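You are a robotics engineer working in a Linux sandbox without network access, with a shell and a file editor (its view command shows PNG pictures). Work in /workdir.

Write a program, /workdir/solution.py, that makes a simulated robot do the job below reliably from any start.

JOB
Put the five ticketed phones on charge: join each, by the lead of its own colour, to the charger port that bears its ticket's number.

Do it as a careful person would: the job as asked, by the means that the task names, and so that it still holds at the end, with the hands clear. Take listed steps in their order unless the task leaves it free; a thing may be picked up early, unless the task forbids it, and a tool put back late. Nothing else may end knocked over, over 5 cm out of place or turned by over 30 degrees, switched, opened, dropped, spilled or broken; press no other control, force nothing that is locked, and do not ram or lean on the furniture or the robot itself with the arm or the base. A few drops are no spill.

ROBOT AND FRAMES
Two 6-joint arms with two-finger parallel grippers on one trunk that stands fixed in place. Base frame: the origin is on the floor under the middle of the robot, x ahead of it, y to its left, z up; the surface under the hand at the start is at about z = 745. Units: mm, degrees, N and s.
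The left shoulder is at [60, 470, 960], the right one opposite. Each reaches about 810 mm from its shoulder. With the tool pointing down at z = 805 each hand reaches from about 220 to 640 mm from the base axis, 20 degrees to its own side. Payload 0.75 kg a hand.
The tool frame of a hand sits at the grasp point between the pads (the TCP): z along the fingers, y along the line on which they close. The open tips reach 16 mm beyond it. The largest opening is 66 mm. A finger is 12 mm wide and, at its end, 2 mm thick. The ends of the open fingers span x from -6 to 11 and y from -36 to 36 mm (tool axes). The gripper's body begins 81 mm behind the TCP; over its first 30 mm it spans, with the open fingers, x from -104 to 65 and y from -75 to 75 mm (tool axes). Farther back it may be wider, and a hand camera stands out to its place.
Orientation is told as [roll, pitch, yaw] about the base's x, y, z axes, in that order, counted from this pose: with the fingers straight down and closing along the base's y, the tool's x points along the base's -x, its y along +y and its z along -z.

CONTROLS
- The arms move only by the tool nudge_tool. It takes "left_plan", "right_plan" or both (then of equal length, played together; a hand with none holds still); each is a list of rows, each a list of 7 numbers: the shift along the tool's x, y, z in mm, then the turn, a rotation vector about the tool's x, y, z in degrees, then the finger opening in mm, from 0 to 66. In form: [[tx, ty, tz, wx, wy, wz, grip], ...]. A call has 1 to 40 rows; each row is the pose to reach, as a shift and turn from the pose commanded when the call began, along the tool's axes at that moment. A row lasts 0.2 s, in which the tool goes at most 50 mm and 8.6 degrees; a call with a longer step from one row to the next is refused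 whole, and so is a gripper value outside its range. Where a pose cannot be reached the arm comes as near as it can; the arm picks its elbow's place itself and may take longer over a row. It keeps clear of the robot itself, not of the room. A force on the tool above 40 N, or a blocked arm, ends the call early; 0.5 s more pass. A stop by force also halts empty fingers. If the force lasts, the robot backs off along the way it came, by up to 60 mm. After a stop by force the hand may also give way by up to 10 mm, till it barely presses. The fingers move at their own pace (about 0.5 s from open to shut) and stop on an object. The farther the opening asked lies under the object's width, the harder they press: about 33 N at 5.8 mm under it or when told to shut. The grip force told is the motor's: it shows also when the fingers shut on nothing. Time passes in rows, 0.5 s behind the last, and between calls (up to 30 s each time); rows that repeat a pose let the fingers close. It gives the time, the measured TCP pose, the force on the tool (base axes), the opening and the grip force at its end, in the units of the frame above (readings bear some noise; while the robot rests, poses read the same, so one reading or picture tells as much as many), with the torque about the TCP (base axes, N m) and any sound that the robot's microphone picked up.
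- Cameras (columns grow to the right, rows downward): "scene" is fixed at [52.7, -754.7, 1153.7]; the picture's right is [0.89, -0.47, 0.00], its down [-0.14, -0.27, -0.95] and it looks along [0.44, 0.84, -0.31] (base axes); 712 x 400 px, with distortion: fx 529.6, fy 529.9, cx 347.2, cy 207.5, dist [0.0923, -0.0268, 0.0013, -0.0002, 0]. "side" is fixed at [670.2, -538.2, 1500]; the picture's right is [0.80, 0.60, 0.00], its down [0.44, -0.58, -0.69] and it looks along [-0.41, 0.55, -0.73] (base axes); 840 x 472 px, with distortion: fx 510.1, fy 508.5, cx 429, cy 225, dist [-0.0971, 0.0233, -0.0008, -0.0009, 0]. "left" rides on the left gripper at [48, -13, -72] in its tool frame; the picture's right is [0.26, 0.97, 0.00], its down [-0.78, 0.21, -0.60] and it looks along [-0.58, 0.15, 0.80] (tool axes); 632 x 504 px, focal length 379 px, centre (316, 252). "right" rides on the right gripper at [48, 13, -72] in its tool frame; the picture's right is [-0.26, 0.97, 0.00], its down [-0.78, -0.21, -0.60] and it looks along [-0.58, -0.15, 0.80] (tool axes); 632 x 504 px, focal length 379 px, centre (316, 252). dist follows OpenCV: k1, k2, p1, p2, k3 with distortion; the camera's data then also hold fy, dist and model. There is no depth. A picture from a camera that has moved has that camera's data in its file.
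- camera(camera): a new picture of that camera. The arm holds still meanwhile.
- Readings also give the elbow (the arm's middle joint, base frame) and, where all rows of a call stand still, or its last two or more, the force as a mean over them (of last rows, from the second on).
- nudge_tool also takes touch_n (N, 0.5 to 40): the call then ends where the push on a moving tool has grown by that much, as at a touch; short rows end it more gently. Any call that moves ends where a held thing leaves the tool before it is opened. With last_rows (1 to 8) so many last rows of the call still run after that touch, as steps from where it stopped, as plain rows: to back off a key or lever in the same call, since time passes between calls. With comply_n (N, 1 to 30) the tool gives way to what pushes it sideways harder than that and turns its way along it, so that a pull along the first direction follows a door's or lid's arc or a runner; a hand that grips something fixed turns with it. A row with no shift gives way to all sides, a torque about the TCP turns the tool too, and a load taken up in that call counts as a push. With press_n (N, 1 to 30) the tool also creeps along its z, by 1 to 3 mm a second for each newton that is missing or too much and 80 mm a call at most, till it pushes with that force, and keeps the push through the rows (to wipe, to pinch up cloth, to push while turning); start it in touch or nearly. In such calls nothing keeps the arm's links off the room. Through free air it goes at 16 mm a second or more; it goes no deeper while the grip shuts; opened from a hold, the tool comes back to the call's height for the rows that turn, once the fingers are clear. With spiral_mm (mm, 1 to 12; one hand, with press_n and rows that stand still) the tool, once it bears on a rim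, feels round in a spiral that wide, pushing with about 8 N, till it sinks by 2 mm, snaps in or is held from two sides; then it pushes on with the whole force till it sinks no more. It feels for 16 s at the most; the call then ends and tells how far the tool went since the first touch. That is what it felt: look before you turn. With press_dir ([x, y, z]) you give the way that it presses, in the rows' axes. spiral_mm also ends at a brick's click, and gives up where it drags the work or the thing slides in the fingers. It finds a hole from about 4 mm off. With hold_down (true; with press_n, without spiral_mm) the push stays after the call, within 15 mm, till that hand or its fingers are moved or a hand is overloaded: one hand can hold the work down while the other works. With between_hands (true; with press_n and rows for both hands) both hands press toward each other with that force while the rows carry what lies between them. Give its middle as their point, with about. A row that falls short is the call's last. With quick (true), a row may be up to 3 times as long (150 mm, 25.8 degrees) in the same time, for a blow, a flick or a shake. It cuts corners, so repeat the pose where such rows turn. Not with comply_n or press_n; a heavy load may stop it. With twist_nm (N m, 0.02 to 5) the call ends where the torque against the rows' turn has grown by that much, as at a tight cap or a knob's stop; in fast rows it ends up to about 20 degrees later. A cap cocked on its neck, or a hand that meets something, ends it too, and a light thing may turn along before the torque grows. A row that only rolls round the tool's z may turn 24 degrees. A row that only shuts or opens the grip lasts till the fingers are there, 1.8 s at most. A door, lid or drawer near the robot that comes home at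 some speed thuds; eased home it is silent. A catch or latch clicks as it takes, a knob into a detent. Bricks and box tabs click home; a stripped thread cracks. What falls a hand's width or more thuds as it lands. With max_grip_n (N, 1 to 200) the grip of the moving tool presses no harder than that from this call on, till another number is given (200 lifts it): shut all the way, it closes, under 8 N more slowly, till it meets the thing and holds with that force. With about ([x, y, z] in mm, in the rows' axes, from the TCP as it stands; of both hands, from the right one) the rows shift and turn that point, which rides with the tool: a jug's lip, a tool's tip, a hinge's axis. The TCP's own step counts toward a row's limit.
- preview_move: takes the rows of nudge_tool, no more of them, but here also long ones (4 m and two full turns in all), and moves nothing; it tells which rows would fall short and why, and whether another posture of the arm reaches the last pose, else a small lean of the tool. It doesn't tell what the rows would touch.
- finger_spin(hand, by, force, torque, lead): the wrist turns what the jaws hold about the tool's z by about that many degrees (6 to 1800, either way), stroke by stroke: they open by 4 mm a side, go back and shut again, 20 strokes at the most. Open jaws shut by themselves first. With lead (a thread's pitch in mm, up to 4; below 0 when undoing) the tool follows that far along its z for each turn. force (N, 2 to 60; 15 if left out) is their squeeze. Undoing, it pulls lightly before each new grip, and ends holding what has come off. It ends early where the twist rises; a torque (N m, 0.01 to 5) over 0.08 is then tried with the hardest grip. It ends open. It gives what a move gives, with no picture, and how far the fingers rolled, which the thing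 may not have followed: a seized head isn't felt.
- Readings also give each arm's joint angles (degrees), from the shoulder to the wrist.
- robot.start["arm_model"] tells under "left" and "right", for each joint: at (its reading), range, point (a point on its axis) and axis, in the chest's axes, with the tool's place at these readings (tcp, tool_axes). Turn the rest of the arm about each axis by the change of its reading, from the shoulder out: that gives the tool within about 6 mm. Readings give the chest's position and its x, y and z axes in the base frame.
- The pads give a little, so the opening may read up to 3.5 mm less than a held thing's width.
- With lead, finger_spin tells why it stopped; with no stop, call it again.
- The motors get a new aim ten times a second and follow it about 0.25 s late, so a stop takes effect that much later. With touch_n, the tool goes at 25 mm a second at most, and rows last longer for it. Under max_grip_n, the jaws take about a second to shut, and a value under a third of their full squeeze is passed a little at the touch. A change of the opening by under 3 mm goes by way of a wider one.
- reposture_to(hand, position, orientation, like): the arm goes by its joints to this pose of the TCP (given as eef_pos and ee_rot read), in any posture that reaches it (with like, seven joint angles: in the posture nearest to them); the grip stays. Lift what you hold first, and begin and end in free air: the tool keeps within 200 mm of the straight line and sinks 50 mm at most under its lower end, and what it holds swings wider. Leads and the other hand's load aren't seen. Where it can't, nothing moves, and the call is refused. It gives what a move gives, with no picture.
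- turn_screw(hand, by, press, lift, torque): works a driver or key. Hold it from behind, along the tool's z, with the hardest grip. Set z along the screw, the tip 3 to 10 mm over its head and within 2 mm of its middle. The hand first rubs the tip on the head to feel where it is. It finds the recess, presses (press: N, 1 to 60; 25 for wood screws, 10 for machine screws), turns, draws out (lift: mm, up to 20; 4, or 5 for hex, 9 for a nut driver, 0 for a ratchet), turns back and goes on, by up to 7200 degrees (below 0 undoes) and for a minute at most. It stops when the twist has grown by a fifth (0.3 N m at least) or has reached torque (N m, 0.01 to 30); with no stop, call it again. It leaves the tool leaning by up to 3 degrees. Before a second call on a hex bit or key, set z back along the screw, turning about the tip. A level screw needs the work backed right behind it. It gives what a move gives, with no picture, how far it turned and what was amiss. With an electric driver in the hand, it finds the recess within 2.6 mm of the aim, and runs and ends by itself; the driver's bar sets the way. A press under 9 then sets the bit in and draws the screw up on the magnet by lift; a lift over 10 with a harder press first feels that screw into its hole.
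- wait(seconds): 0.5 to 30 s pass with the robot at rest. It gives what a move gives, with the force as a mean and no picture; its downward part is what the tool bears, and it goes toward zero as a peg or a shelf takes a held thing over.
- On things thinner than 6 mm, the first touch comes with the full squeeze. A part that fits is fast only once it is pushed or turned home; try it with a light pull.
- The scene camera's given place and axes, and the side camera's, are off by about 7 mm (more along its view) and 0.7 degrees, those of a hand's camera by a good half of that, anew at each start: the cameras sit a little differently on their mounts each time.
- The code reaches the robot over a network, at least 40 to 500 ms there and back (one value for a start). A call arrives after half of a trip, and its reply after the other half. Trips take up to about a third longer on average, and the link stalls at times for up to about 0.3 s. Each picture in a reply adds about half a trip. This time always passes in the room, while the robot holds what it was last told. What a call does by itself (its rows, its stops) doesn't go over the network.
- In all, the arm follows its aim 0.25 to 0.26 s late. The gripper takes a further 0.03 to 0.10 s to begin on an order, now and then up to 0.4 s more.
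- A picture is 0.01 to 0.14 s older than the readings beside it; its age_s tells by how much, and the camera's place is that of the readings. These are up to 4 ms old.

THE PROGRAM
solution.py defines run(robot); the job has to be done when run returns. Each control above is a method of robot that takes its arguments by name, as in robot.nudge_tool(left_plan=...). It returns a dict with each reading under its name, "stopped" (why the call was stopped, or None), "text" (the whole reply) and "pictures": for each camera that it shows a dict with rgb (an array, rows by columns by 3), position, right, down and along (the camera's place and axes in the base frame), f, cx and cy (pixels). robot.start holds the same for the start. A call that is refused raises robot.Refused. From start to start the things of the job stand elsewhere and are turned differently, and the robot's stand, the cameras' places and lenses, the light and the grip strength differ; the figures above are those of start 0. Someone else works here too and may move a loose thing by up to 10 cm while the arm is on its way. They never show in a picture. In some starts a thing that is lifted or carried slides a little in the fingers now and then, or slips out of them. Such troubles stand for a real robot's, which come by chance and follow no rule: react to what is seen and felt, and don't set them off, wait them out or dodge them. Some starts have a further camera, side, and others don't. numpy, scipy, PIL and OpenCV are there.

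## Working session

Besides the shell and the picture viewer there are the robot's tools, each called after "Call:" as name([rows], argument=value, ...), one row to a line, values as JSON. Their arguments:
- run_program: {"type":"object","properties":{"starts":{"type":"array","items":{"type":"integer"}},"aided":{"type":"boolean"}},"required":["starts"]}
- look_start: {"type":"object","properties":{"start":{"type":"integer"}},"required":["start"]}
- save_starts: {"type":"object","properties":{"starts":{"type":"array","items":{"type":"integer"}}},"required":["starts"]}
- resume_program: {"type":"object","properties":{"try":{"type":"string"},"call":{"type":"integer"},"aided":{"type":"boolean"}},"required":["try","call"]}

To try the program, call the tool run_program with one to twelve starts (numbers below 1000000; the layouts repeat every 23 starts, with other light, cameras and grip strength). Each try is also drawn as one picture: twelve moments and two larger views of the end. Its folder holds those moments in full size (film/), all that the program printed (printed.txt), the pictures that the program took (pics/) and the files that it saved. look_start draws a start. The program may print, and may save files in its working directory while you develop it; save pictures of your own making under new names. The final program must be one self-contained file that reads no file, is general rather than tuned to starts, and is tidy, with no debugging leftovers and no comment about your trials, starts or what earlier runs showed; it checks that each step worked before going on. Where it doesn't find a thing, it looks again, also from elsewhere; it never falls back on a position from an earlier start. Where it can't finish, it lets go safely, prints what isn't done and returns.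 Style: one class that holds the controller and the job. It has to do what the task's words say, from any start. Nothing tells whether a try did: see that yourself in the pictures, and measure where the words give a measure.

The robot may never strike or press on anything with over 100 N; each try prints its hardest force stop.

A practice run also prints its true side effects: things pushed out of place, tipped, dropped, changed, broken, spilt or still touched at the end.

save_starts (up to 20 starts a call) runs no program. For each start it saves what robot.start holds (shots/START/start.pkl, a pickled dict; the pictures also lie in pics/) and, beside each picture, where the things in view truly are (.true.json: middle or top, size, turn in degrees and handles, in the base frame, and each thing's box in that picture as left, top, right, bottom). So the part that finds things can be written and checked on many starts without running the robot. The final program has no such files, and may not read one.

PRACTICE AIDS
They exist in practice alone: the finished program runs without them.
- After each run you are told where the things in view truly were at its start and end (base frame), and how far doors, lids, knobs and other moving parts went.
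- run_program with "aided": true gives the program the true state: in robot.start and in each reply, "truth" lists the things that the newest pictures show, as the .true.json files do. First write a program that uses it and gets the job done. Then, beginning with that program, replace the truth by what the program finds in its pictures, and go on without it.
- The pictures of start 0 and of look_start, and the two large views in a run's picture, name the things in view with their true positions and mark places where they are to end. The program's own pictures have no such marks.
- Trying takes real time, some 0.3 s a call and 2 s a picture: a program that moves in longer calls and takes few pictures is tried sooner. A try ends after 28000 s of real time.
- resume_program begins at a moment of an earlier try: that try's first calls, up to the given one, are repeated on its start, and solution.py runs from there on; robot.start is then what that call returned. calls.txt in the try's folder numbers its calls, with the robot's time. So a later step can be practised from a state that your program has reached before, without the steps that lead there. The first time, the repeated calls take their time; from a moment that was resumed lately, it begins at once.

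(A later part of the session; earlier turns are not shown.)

Call:
run_program(starts=[0,1,2,10,7,9], aided=true)

```text
start 0: the program ran to its end; ended at 444 s after 245 calls; force stops 0; side effects: none; picture: runs/015_start0/film.png
truly, at the start (base frame, mm): red lead middle [299.0, -27.0, 747.0]; large red plug middle [420.0, 20.0, 749.0], turned -80.0 degrees; small red plug middle [428.0, -31.0, 749.0], turned -80.0 degrees; yellow lead middle [336.0, -199.0, 749.0]; large yellow plug middle [461.0, -238.0, 749.0], turned -116.0 degrees; small yellow plug middle [433.0, -282.0, 749.0], turned -114.0 degrees; blue lead middle [279.0, 167.0, 748.0]; large blue plug middle [371.0, 258.0, 749.0], turned -57.0 degrees; small blue plug middle [396.0, 218.0, 749.0], turned -56.0 degrees; green lead middle [341.0, 134.0, 748.0]; large green plug middle [469.0, 158.0, 749.0], turned -86.0 degrees; small green plug middle [466.0, 106.0, 749.0], turned -94.0 degrees; purple lead middle [292.0, -162.0, 748.0]; large purple plug middle [406.0, -96.0, 749.0], turned -71.0 degrees; small purple plug middle [415.0, -140.0, 749.0], turned -71.0 degrees; yellow phone middle [600.0, 135.0, 785.0], turned -90.0 degrees
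truly, at the end (base frame, mm): red lead middle [358.0, -20.0, 752.0]; large red plug middle [515.0, -26.0, 785.0], turned -89.0 degrees; small red plug middle [429.0, -32.0, 749.0], turned -71.0 degrees; yellow lead middle [339.0, -195.0, 748.0]; large yellow plug middle [461.0, -238.0, 749.0], turned -116.0 degrees; small yellow plug middle [433.0, -282.0, 749.0], turned -115.0 degrees; blue lead middle [390.0, -33.0, 760.0]; large blue plug middle [516.0, -57.0, 785.0], turned -91.0 degrees; small blue plug middle [489.0, 27.0, 750.0], turned -51.0 degrees; green lead middle [398.0, 1.0, 759.0]; large green plug middle [516.0, 36.0, 785.0], turned -90.0 degrees; small green plug middle [455.0, 99.0, 749.0], turned -23.0 degrees; purple lead middle [354.0, -66.0, 757.0]; large purple plug middle [515.0, 5.0, 784.0], turned -90.0 degrees; small purple plug middle [426.0, -155.0, 749.0], turned -81.0 degrees; blue phone middle [600.0, -125.0, 785.0], turned -90.0 degrees
Setback with the small plug of the phone in bay 3: the plug no longer lies where it lay
Setback with the small plug of the phone in bay 5: not found quickly

start 1: the program ran to its end; ended at 454 s after 274 calls; force stops 0; side effects: none; picture: runs/015_start1/film.png
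truly, at the start (base frame, mm): red lead middle [340.0, 1.0, 748.0]; large red plug middle [438.0, 86.0, 749.0], turned -64.0 degrees; small red plug middle [462.0, 40.0, 749.0], turned -61.0 degrees; yellow lead middle [309.0, -254.0, 747.0]; large yellow plug middle [422.0, -191.0, 749.0], turned -73.0 degrees; small yellow plug middle [437.0, -241.0, 749.0], turned -73.0 degrees; blue lead middle [301.0, 286.0, 747.0]; large blue plug middle [409.0, 358.0, 749.0], turned -67.0 degrees; small blue plug middle [429.0, 310.0, 749.0], turned -67.0 degrees; green lead middle [334.0, 186.0, 747.0]; large green plug middle [464.0, 200.0, 749.0], turned -96.0 degrees; small green plug middle [456.0, 148.0, 749.0], turned -97.0 degrees; purple lead middle [339.0, 24.0, 749.0]; large purple plug middle [461.0, -15.0, 750.0], turned -122.0 degrees; small purple plug middle [436.0, -64.0, 749.0], turned -118.0 degrees; blue phone middle [600.0, -25.0, 785.0], turned -90.0 degrees
truly, at the end (base frame, mm): red lead middle [434.0, 196.0, 768.0]; large red plug middle [516.0, 75.0, 784.0], turned -94.0 degrees; small red plug middle [517.0, 325.0, 785.0], turned -90.0 degrees; yellow lead middle [263.0, 20.0, 748.0]; large yellow plug middle [386.0, 1.0, 749.0], turned -103.0 degrees; small yellow plug middle [384.0, 40.0, 749.0], turned -86.0 degrees; blue lead middle [371.0, 154.0, 766.0]; large blue plug middle [515.0, 43.0, 785.0], turned -89.0 degrees; small blue plug middle [441.0, 291.0, 749.0], turned 122.0 degrees; green lead middle [373.0, 160.0, 753.0]; large green plug middle [515.0, 136.0, 785.0], turned -90.0 degrees; small green plug middle [458.0, 146.0, 749.0], turned -76.0 degrees; purple lead middle [417.0, 145.0, 763.0]; large purple plug middle [516.0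, 105.0, 785.0], turned -89.0 degrees; small purple plug middle [419.0, 0.0, 749.0], turned 176.0 degrees; blue phone middle [600.0, -25.0, 785.0], turned -90.0 degrees
Setback with the small plug of the phone in bay 2: the plug no longer lies where it lay

start 2: the program ran to its end; ended at 465 s after 228 calls; force stops 0; side effects: none; picture: runs/015_start2/film.png
truly, at the start (base frame, mm): red lead middle [301.0, -35.0, 749.0]; large red plug middle [400.0, 25.0, 749.0], turned -77.0 degrees; small red plug middle [440.0, -19.0, 749.0], turned -80.0 degrees; yellow lead middle [359.0, -283.0, 747.0]; large yellow plug middle [483.0, -245.0, 749.0], turned -85.0 degrees; small yellow plug middle [488.0, -297.0, 749.0], turned -85.0 degrees; blue lead middle [299.0, 313.0, 747.0]; large blue plug middle [427.0, 292.0, 749.0], turned -111.0 degrees; small blue plug middle [408.0, 243.0, 749.0], turned -111.0 degrees; green lead middle [302.0, 144.0, 747.0]; large green plug middle [419.0, 198.0, 749.0], turned -77.0 degrees; small green plug middle [430.0, 148.0, 749.0], turned -77.0 degrees; purple lead middle [314.0, -67.0, 747.0]; large purple plug middle [443.0, -75.0, 749.0], turned -101.0 degrees; small purple plug middle [429.0, -125.0, 749.0], turned -107.0 degrees; blue phone middle [600.0, -75.0, 785.0], turned -90.0 degrees
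truly, at the end (base frame, mm): red lead middle [301.0, -38.0, 747.0]; large red plug middle [400.0, 26.0, 749.0], turned -77.0 degrees; small red plug middle [440.0, -21.0, 749.0], turned -75.0 degrees; yellow lead middle [336.0, -9.0, 749.0]; large yellow plug middle [464.0, 16.0, 749.0], turned -86.0 degrees; small yellow plug middle [430.0, 63.0, 749.0], turned -65.0 degrees; blue lead middle [299.0, 313.0, 747.0]; large blue plug middle [427.0, 292.0, 749.0], turned -111.0 degrees; small blue plug middle [408.0, 243.0, 749.0], turned -111.0 degrees; green lead middle [373.0, 76.0, 755.0]; large green plug middle [516.0, 86.0, 785.0], turned -88.0 degrees; small green plug middle [435.0, 147.0, 749.0], turned -35.0 degrees; purple lead middle [369.0, -189.0, 752.0]; large purple plug middle [452.0, -68.0, 749.0], turned -64.0 degrees; small purple plug middle [516.0, -254.0, 784.0], turned -91.0 degrees; yellow phone middle [600.0, 185.0, 785.0], turned -90.0 degrees

start 10: the program ran to its end; ended at 444 s after 304 calls; force stops 0; side effects: none; picture: runs/015_start10/film.png
truly, at the start (base frame, mm): red lead middle [299.0, 95.0, 747.0]; large red plug middle [385.0, 192.0, 749.0], turned -53.0 degrees; small red plug middle [416.0, 150.0, 749.0], turned -53.0 degrees; yellow lead middle [348.0, -207.0, 747.0]; large yellow plug middle [465.0, -151.0, 749.0], turned -76.0 degrees; small yellow plug middle [477.0, -201.0, 749.0], turned -76.0 degrees; blue lead middle [335.0, 452.0, 747.0]; large blue plug middle [462.0, 424.0, 749.0], turned -114.0 degrees; small blue plug middle [440.0, 377.0, 749.0], turned -114.0 degrees; green lead middle [341.0, 333.0, 747.0]; large green plug middle [467.0, 304.0, 749.0], turned -115.0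 degrees; small green plug middle [445.0, 257.0, 749.0], turned -115.0 degrees; purple lead middle [314.0, -69.0, 747.0]; large purple plug middle [424.0, -1.0, 749.0], turned -70.0 degrees; small purple plug middle [442.0, -50.0, 749.0], turned -70.0 degrees; blue phone middle [600.0, 25.0, 785.0], turned -90.0 degrees
truly, at the end (base frame, mm): red lead middle [431.0, 249.0, 768.0]; large red plug middle [515.0, 125.0, 784.0], turned -93.0 degrees; small red plug middle [516.0, 374.0, 785.0], turned -90.0 degrees; yellow lead middle [348.0, -207.0, 747.0]; large yellow plug middle [465.0, -151.0, 749.0], turned -76.0 degrees; small yellow plug middle [477.0, -201.0, 749.0], turned -76.0 degrees; blue lead middle [378.0, 58.0, 757.0]; large blue plug middle [515.0, 92.0, 785.0], turned -89.0 degrees; small blue plug middle [434.0, 42.0, 751.0], turned -122.0 degrees; green lead middle [377.0, 189.0, 754.0]; large green plug middle [516.0, 186.0, 785.0], turned -89.0 degrees; small green plug middle [452.0, 254.0, 749.0], turned -41.0 degrees; purple lead middle [314.0, -69.0, 747.0]; large purple plug middle [424.0, -1.0, 749.0], turned -70.0 degrees; small purple plug middle [442.0, -50.0, 749.0], turned -70.0 degrees; red phone middle [600.0, 375.0, 785.0], turned -90.0 degrees
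Setback with the small plug of the phone in bay 3: the plug did not go into its hole

start 7: the program ran to its end; ended at 434 s after 213 calls; force stops 0; side effects: none; picture: runs/015_start7/film.png
truly, at the start (base frame, mm): red lead middle [295.0, 2.0, 747.0]; large red plug middle [413.0, 55.0, 749.0], turned -77.0 degrees; small red plug middle [424.0, 5.0, 749.0], turned -77.0 degrees; yellow lead middle [332.0, -226.0, 747.0]; large yellow plug middle [460.0, -210.0, 749.0], turned -94.0 degrees; small yellow plug middle [456.0, -262.0, 749.0], turned -94.0 degrees; blue lead middle [358.0, 253.0, 747.0]; large blue plug middle [458.0, 342.0, 749.0], turned -59.0 degrees; small blue plug middle [475.0, 293.0, 749.0], turned -62.0 degrees; green lead middle [354.0, 210.0, 749.0]; large green plug middle [483.0, 233.0, 749.0], turned -93.0 degrees; small green plug middle [478.0, 181.0, 749.0], turned -94.0 degrees; purple lead middle [358.0, -67.0, 747.0]; large purple plug middle [480.0, -24.0, 749.0], turned -82.0 degrees; small purple plug middle [487.0, -75.0, 749.0], turned -82.0 degrees; blue phone middle [600.0, -75.0, 785.0], turned -90.0 degrees
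truly, at the end (base frame, mm): red lead middle [355.0, 28.0, 754.0]; large red plug middle [516.0, 24.0, 785.0], turned -89.0 degrees; small red plug middle [425.0, 5.0, 749.0], turned -76.0 degrees; yellow lead middle [294.0, -180.0, 748.0]; large yellow plug middle [351.0, -43.0, 750.0], turned -65.0 degrees; small yellow plug middle [456.0, -261.0, 749.0], turned -106.0 degrees; blue lead middle [410.0, 92.0, 759.0]; large blue plug middle [516.0, -7.0, 784.0], turned -89.0 degrees; small blue plug middle [451.0, 242.0, 749.0], turned -19.0 degrees; green lead middle [375.0, 62.0, 768.0]; large green plug middle [516.0, 86.0, 785.0], turned -88.0 degrees; small green plug middle [409.0, -42.0, 751.0], turned -132.0 degrees; purple lead middle [334.0, -26.0, 749.0]; large purple plug middle [422.0, 68.0, 750.0], turned -82.0 degrees; small purple plug middle [487.0, -75.0, 749.0], turned -91.0 degrees; blue phone middle [600.0, -75.0, 785.0], turned -90.0 degrees
Setback with the large plug of the phone in bay 1: the right hand cannot reach that far
Setback with the small plug of the phone in bay 2: not found quickly

start 9: the program ran to its end; ended at 438 s after 222 calls; force stops 0; side effects: none; picture: runs/015_start9/film.png
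truly, at the start (base frame, mm): red lead middle [289.0, -2.0, 747.0]; large red plug middle [387.0, 82.0, 749.0], turned -61.0 degrees; small red plug middle [412.0, 37.0, 749.0], turned -61.0 degrees; yellow lead middle [360.0, -269.0, 747.0]; large yellow plug middle [479.0, -218.0, 749.0], turned -78.0 degrees; small yellow plug middle [489.0, -269.0, 749.0], turned -78.0 degrees; blue lead middle [268.0, 272.0, 747.0]; large blue plug middle [397.0, 289.0, 749.0], turned -94.0 degrees; small blue plug middle [392.0, 237.0, 749.0], turned -94.0 degrees; green lead middle [338.0, 160.0, 747.0]; large green plug middle [465.0, 185.0, 749.0], turned -91.0 degrees; small green plug middle [464.0, 133.0, 749.0], turned -91.0 degrees; purple lead middle [349.0, -46.0, 747.0]; large purple plug middle [463.0, 23.0, 749.0], turned -94.0 degrees; small purple plug middle [460.0, -29.0, 749.0], turned -94.0 degrees; green phone middle [600.0, -165.0, 785.0], turned -90.0 degrees
truly, at the end (base frame, mm): red lead middle [355.0, 14.0, 756.0]; large red plug middle [516.0, 24.0, 785.0], turned -89.0 degrees; small red plug middle [415.0, 36.0, 749.0], turned -44.0 degrees; yellow lead middle [324.0, -198.0, 747.0]; large yellow plug middle [374.0, -63.0, 749.0], turned -64.0 degrees; small yellow plug middle [489.0, -267.0, 749.0], turned -107.0 degrees; blue lead middle [268.0, 272.0, 747.0]; large blue plug middle [397.0, 289.0, 749.0], turned -94.0 degrees; small blue plug middle [392.0, 237.0, 749.0], turned -94.0 degrees; green lead middle [374.0, 27.0, 770.0]; large green plug middle [515.0, 85.0, 785.0], turned -86.0 degrees; small green plug middle [419.0, -58.0, 751.0], turned -55.0 degrees; purple lead middle [367.0, 8.0, 755.0]; large purple plug middle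 [516.0, 55.0, 785.0], turned -88.0 degrees; small purple plug middle [461.0, -29.0, 749.0], turned -106.0 degrees; blue phone middle [600.0, -75.0, 785.0], turned -90.0 degrees
Setback with the small plug of the phone in bay 2: not found quickly
```

```bash
cd /workdir && ls && ls runs | tail -20 && wc -l src/*.py dev.py off.py && cat src/a_head.py
```

```text
__pycache__
ba0.py
ba1.py
ba2.py
base.py
bl0.py
col0.py
dev.py
err0.py
fing0.py
fit0.py
fr0.py
fr1.py
fr2.py
fr3.py
fr4.py
fr5.py
h0.py
h1.py
h2.py
h3.py
h4.py
h5.py
h6.py
h7.py
k0.py
k1.py
kin.py
mk.sh
off.py
pics
runs
shots
solution.py
src
start0
t1.py
t2.py
t3.py
t4.py
t5.py
t6.py
t7.py
tmp
tools.py
vis.py
x1.py
x2.py
x3.py
x4.py
xa.py
xb.py
007_start2
008_start2
009_start2
010_start2
010_start30
010_start9
011_start2
012_start2
013_start0
013_start1
013_start10
013_start2
014_start0
014_start2
015_start0
015_start1
015_start10
015_start2
015_start7
015_start9
  305 src/a_head.py
  212 src/b_arm.py
  154 src/c_sight.py
  156 src/d_things.py
  353 src/e_job.py
   86 dev.py
   48 off.py
 1314 total
"""Joins each ticketed phone, by the lead of its colour, to the charger port of its number.

Lengths are in mm. Places are told in the rack's frame: its origin lies on the table under the
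middle of the charger's front, x points into the ports, y to the left and z up. A plug's frame
lies where its nose leaves its body, with x along the nose. Poses are 4 x 4 matrices.
"""
import functools
import itertools
from types import SimpleNamespace

import cv2
import numpy as np
from scipy.optimize import linear_sum_assignment
from scipy.spatial.transform import Rotation

DEG = np.pi / 180

# The rack: five phone bays beside a charger with five ports.
BAYS = (-310, -220, -130, 130, 220)
PORTS = (-62, -31, 0, 31, 62)
HOLE_HEIGHT = 40.0
CHARGER = ((1, -80, 0), (108, 80, 67))

# The plugs: the body's length, width and height, the nose's, and the radius of the body's edges.
PLUGS = {
    "large": SimpleNamespace(body=(25.9, 16.7, 8.75), nose=(9.0, 12.0, 4.5), rounding=1.5),
    "small": SimpleNamespace(body=(23.8, 12.2, 7.7), nose=(6.3, 8.3, 2.5), rounding=1.25),
}
SLEEVE = 3.3
GRAZING = 0.12  # a face seen at a flatter angle mirrors the room and loses its colour

# The arms: the joints that move, how far each hangs off its command, and how much of it friction swallows.
JOINTS = [0, 1, 3, 4, 5, 6]
SAG = np.array([0.0, -1.35, -0.45, -0.2, 0.0, 0.1]) * DEG
FRICTION = np.array([0.32, 0.83, 0.5, 0, 0, 0]) * DEG
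STIFFNESS = np.array([130, 265, 200, 70, 90, 10]) * 1000.0  # N mm per radian
SMALLEST_STEP = 0.02 * DEG
FINGERTIP = np.array([[9.3, 0, 16.4], [-0.4, 0, 16.4]])
FINGER_HULL = np.r_[FINGERTIP, FINGERTIP + (0, 2, 0), [[22.7, 30.5, -50], [-28.2, 7.6, -60]]]

# What is estimated for each arm, and how far each part may lie off at first.
OFFSETS, MOUNT, RACK, SLACK = slice(0, 6), slice(6, 12), slice(12, 16), slice(16, 22)
SLACK_SPREAD = np.array([0.25 * DEG] * 3 + [0.8] * 3)
FIRST_SPREAD = np.r_[[2.5 * DEG] * 6, [0.3 * DEG] * 3, [3.5] * 3, 25, 90, 5, 1.5 * DEG, SLACK_SPREAD]

# Picture channels in which edges are sought, and the classes of a picture's pixels.
LOW, HIGH, WARMTH, CHROMA, TINT = range(5)
DARK, GREY, WOOD, PAINT, OTHER = range(5)

# The map of the table has one cell per mm; a cell holds the number of a lead or one of these.
MAP_CORNER, MAP_SHAPE = np.array([-430, -600]), (428, 1120)
FREE, UNSEEN = 5, 6

TRAVEL_HEIGHT = 105.0
SLACK_SPAN = 330.0  # the two ends of a lead may lie this far apart without one dragging the other
MOST_SETBACKS = 6

# How a plug may have shifted in the fingers: roll, pitch (degrees), along and up.
HELD_GUESSES = ((0, 0, 0, 0), (0, 0, -5, 0), (0, 0, 5, 0), (0, 0, 0, -4), (0, -15, 0, 0), (0, 15, 0, 0), (20, 0, 0, 0),
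                (-20, 0, 0, 0), (0, 0, 0, 4), (0, -35, 0, 0), (0, 35, 0, 0), (0, -15, -6, -4), (0, 15, -6, -4))

# Where a nose is tried in turn, to the left of its hole's middle and above it.
FEELING = ((0, 0), (0, 0), (0, -0.8), (0, 0.8), (0.8, 0), (-0.8, 0))
ENTERED = 2.8  # a nose that has got this deep is in its hole
PUSH_FEELING, PUSH_HOME = 9.0, 22.0  # newtons


def frame(turn=(0, 0, 0), shift=(0, 0, 0)):
    """The pose of a rotation vector (radians) and a shift."""
    pose = np.eye(4)
    pose[:3, :3] = cv2.Rodrigues(np.array(turn, float))[0]
    pose[:3, 3] = shift
    return pose


def twist(pose):
    """A pose's rotation vector and shift, in one row."""
    return np.r_[Rotation.from_matrix(pose[:3, :3]).as_rotvec(), pose[:3, 3]]


def nudged(pose, change):
    return pose @ frame(change[:3], change[3:])


def shifted(pose, shift):
    return frame(shift=shift) @ pose


def raised(pose):
    return shifted(pose, (0, 0, max(0, TRAVEL_HEIGHT - pose[2, 3])))


def inverse(pose):
    return np.linalg.inv(pose)


def carry(pose, points):
    return np.asarray(points, float) @ pose[:3, :3].T + pose[:3, 3]


def hand_pose(place, roll=0.0, pitch=0.0, yaw=0.0):
    """A tool pose, with the angles (degrees) counted from the fingers pointing straight down."""
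    pose = frame(shift=place)
    pose[:3, :3] = Rotation.from_euler("xyz", [roll, pitch, yaw], degrees=True).as_matrix() * [-1, 1, -1]
    return pose


def heading(pose):
    return np.arctan2(pose[1, 0], pose[0, 0])


def unit(vectors):
    return vectors / (np.linalg.norm(vectors, axis=-1, keepdims=True) + 1e-9)


def project(view, camera, points):
    local = (points - camera[:3, 3]) @ camera[:3, :3]
    return local[..., :2] / np.maximum(local[..., 2:], 1.0) * view.focal + view.centre


def sample(image, pixels, outside=0):
    """The image's values at a two-dimensional array of pixels."""
    way = cv2.INTER_NEAREST if image.dtype == np.uint8 else cv2.INTER_LINEAR
    return cv2.remap(image, np.clip(pixels, -9, 9999).astype(np.float32), None, way, borderValue=outside)


def corners(ends, width, height):
    """The corners of a box that lies along the x axis."""
    return np.array(list(itertools.product(ends, (-width / 2, width / 2), (-height / 2, height / 2))))


def fill(image, view, camera, points, value):
    """Paints the pixels that the hull of some points takes up."""
    if ((points - camera[:3, 3]) @ camera[:3, 2]).min() > 15:
        cv2.fillConvexPoly(image, cv2.convexHull(np.int32(np.round(project(view, camera, points)))), value)
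    return image


def blocked(eye, points, low, high):
    """Which points a box hides from the eye."""
    rays = points - eye
    rays[np.abs(rays) < 1e-6] = 1e-6
    near, far = (np.array(low) - eye) / rays, (np.array(high) - eye) / rays
    enter, leave = np.minimum(near, far).max(1), np.maximum(near, far).min(1)
    return (enter < leave) & (enter < 0.999) & (leave > 0)


def slope(function, at, steps):
    """A function's value and its derivatives."""
    value = function(at)
    return value, np.array([(function(at + step) - value) / step.sum() for step in np.diag(steps)]).T


def edges_of(segments):
    """Points along straight edges.

    A segment is: its two ends, the side on which the channel's value is higher, the normal of the
    face that must be in sight, the channel, the number of points and the radius of its rounding.
    """
    rows = []
    for start, end, higher, face, channel, count, radius in segments:
        start, span = np.array(start, float), np.subtract(end, start)
        rows += [(start + span * (k + 0.5) / count, unit(span), higher, face, channel, radius) for k in range(count)]
    names = ("point", "tangent", "higher", "face", "channel", "radius")
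    return SimpleNamespace(**{name: np.array(column) for name, column in zip(names, zip(*rows))})


def rack_edges(eye, taken):
    """The rack's sharp edges as seen from the eye, without the holes in which a plug sits."""
    front, up, segments = (-1, 0, 0), (0, 0, 1), []

    def rectangle(middle, first, second, face, sign, channel, counts):
        middle, first, second = np.array([middle, first, second], float)
        for (along, across), count in zip(((first, second), (second, first)), counts):
            for side in (middle - across, middle + across):
                higher = sign * unit(side - middle)
                segments.append((side - 0.7 * along, side + 0.7 * along, higher, face, channel, count, 0))

    def closely(y):
        return (8, 6) if np.linalg.norm(eye - (0, y, HOLE_HEIGHT)) < 160 else (4, 2)

    for y in set(PORTS) - taken:
        rectangle((0, y, HOLE_HEIGHT), (0, 6.74, 0), (0, 0, 2.94), front, 1, LOW, closely(y))
    for y in set(BAYS) - taken:
        rectangle((0, y, HOLE_HEIGHT), (0, 4.64, 0), (0, 0, 1.64), front, 1, HIGH, closely(y))
    for y in BAYS:
        rectangle((41.4, y, 47), (0, 21.22, 0), (23.33, 0, 0), up, -1, LOW, (5, 5))
    for y, side in itertools.product(BAYS, (-1, 1)):
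        segments.append(((4.16, y + side * 10, 36.97), (4.16, y + side * 30, 36.97), (1, 0, 1), front, CHROMA, 4, 2.9))
        if y + side * 90 in BAYS:
            gap = y + side * 42.32
            segments.append(((4.54, gap, 17), (4.54, gap, 31), (0, -side, 0), front, HIGH, 3, 0))
    for side in (-1, 1):
        if eye[1] * side < 78:
            y = side * 79.93
            segments.append(((3.2, y, 19), (3.2, y, 45), (0, -side, 0), front, LOW, 5, 3.1))
            segments.append(((10, y, 66.85), (100, y, 66.85), (0, -side, 0), up, LOW, 6, 3.1))
    segments.append(((3.06, -76, 15.7), (3.06, 76, 15.7), (1, 0, 1), front, LOW, 16, 3.1))
    segments.append(((106.9, -76, 66.85), (106.9, 76, 66.85), (-1, 0, -1), up, LOW, 8, 3.1))
    segments.append(((0.67, -350, 0.48), (0.67, 260, 0.48), (1, 0, 1), front, WARMTH, 60, 0))
    edges = edges_of(segments)
    edges.shown = (np.sum(unit(eye - edges.point) * edges.face, 1) > 0.15) & ~blocked(eye, edges.point, *CHARGER)
    return edges


def rack_patches():
    """Points on the rack's faces, and the class of colour that each shows."""
    patches = []
    for y in BAYS:
        patches += [(x, y + side, 47, PAINT) for x in (8, 75, 95) for side in (-25, 0, 25)]
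        patches += [(x, y + side, 47, PAINT) for x in (22, 40, 58) for side in (-29, 29)]
        patches += [(x, y + side, 47, GREY) for x in (22, 40, 58) for side in (-17, 17)]
        for z, kind in ((40, PAINT), (27, WOOD), (15, WOOD)):
            patches += [(0, y + side, z, kind) for side in (-25, -12, 12, 25)]
    for y in np.linspace(-77, 77, 11):
        patches += [(1, y, 18, GREY), (1, y, 29, GREY), (100, y, 68, GREY), (45, y, 68, GREY)]
    for y in PORTS:
        patches += [(0, y + side, 40, DARK if abs(side) < 5 else GREY) for side in (-11, -4, 0, 4, 11)]
    for y in np.linspace(-340, 250, 40):
        patches += [(-1, y, 5, WOOD), (-7, y, 0, GREY)]
    patches = np.array(patches)
    return patches[:, :3], patches[:, 3].astype(int)


def finger_edges(width):
    """The outline of the open fingers, in the tool's frame."""
    segments = []
    for side in (-1, 1):
        for start, end, higher, count in (((7.8, 0.03, 16.49), (1.2, -0.1, 16.2), (0, -1, 0.3), 8),
                                          ((-2.72, 0.54, 10), (-17.28, 4.59, -30), (-1, -1, 0), 16),
                                          ((10.15, 3.89, 12), (15.05, 14.35, -12.3), (1, 0.3, 0.8), 16)):
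            start, end = np.add([start, end], (0, width / 2, 0)) * (1, side, 1)
            segments.append((start, end, np.multiply(higher, (1, side, 1)), (0, 0, 0), HIGH, count, 0))
    edges = edges_of(segments)
    edges.shown = np.ones(len(edges.point), bool)
    return edges


def plug_edges(eye, size, in_hand=None):
    """The outline of a plug's coloured body as seen from the eye, in the plug's frame."""
    length, nose = size.body[0], np.array(size.nose)
    middle, half = np.array([-length / 2, 0, 0]), np.array(size.body) / 2 - size.rounding
    segments = []
    for along, first, second in ((0, 1, 2), (1, 2, 0), (2, 0, 1)):
        span = np.eye(3)[along] * half[along]
        for signs in itertools.product((-1, 1), repeat=2):
            out = np.zeros(3)
            out[[first, second]] = signs
            corner = middle + out * half
            facing = unit(eye - corner) * out - GRAZING
            if facing[first] * facing[second] < 0:
                segments.append((corner - span, corner + span, -out, out, TINT, int(half[along] * 1.2), size.rounding))
    edges = edges_of(segments)
    rim = edges.point + unit(edges.face) * size.rounding
    edges.shown = ~blocked(eye, rim, nose * (0, -0.55, -0.55), nose * (1, 0.55, 0.55))
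    beyond = rim + unit(rim - eye) * 30
    edges.shown &= ~blocked(eye, beyond, (-length - 30, -SLEEVE, -SLEEVE), (-length, SLEEVE, SLEEVE))
    if in_hand is not None:
        for side in (-1, 1):
            inner, outer = side * (size.body[1] / 2 + 0.1), side * 30
            edges.shown &= ~blocked(carry(in_hand, eye), carry(in_hand, rim), (-6, inner, -60), (12, outer, 17))
    return edges


def plug_stencil(size):
    """Points just inside and outside a lying plug, their outward directions, and weights for its colour there."""
    half_length, half_width = size.body[0] / 2, size.body[1] / 2
    along, across = np.linspace(2 - half_length, half_length - 2, 7), np.linspace(2 - half_width, half_width - 2, 4)
    groups = (([(x, side * (half_width - 1.8), 0, side) for x in along for side in (-1, 1)], 0.2),
              ([(side * (half_length - 1.8), y, side, 0) for y in across for side in (-1, 1)], 0.12),
              ([(x, 0, 0, 0) for x in along], 0.1),
              ([(x, side * (half_width + 1.8), 0, side) for x in along for side in (-1, 1)], -0.2),
              ([(half_length + x, y, 1, 0) for x in (1.8, 4, 7) for y in (-3, -1, 1, 3)], -0.18),
              ([(-half_length - x, side * 5.5, -1, 0) for x in (2, 5) for side in (-1, 1)], -0.08),
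              ([(-half_length - x, 0, -1, 0) for x in (2, 4, 7, 10)], 0.12))
    rows = np.array([(*row, weight / len(group)) for group, weight in groups for row in group])
    return rows[:, :2], rows[:, 2:4], rows[:, 4]


def cells(points):
    """Points on the table as pixels of its map."""
    return (np.asarray(points)[..., :2] - MAP_CORNER)[..., ::-1]


def middle_of(plug_pose):
    return carry(plug_pose, (-12, 0, 0))


def nose_tip(plug):
    """The tip of a held plug's nose, in the tool's frame."""
    return carry(plug.in_hand, (plug.size.nose[0], 0, 0))


def seat_of(plug, gap=None):
    """A plug's pose in its hole, or with the tip of its nose that far before it."""
    return frame(shift=(0 if gap is None else -gap - plug.size.nose[0], plug.hole, HOLE_HEIGHT))


def grip_on(size, lean, behind, reverse=False):
    """The tool's pose in a lying plug's frame, with the pads that far behind the nose and the tips off the table."""
    pose = hand_pose((0, 0, 0), pitch=lean, yaw=180 * reverse)
    pose[2, 3] = 2.0 - size.body[2] / 2 - carry(pose, FINGERTIP)[:, 2].min()
    pad = carry(pose, (4, 0, 0))
    pose[0, 3] = -behind - pad[0] - pose[0, 2] * (1.5 - pad[2]) / pose[2, 2]
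    return pose
```

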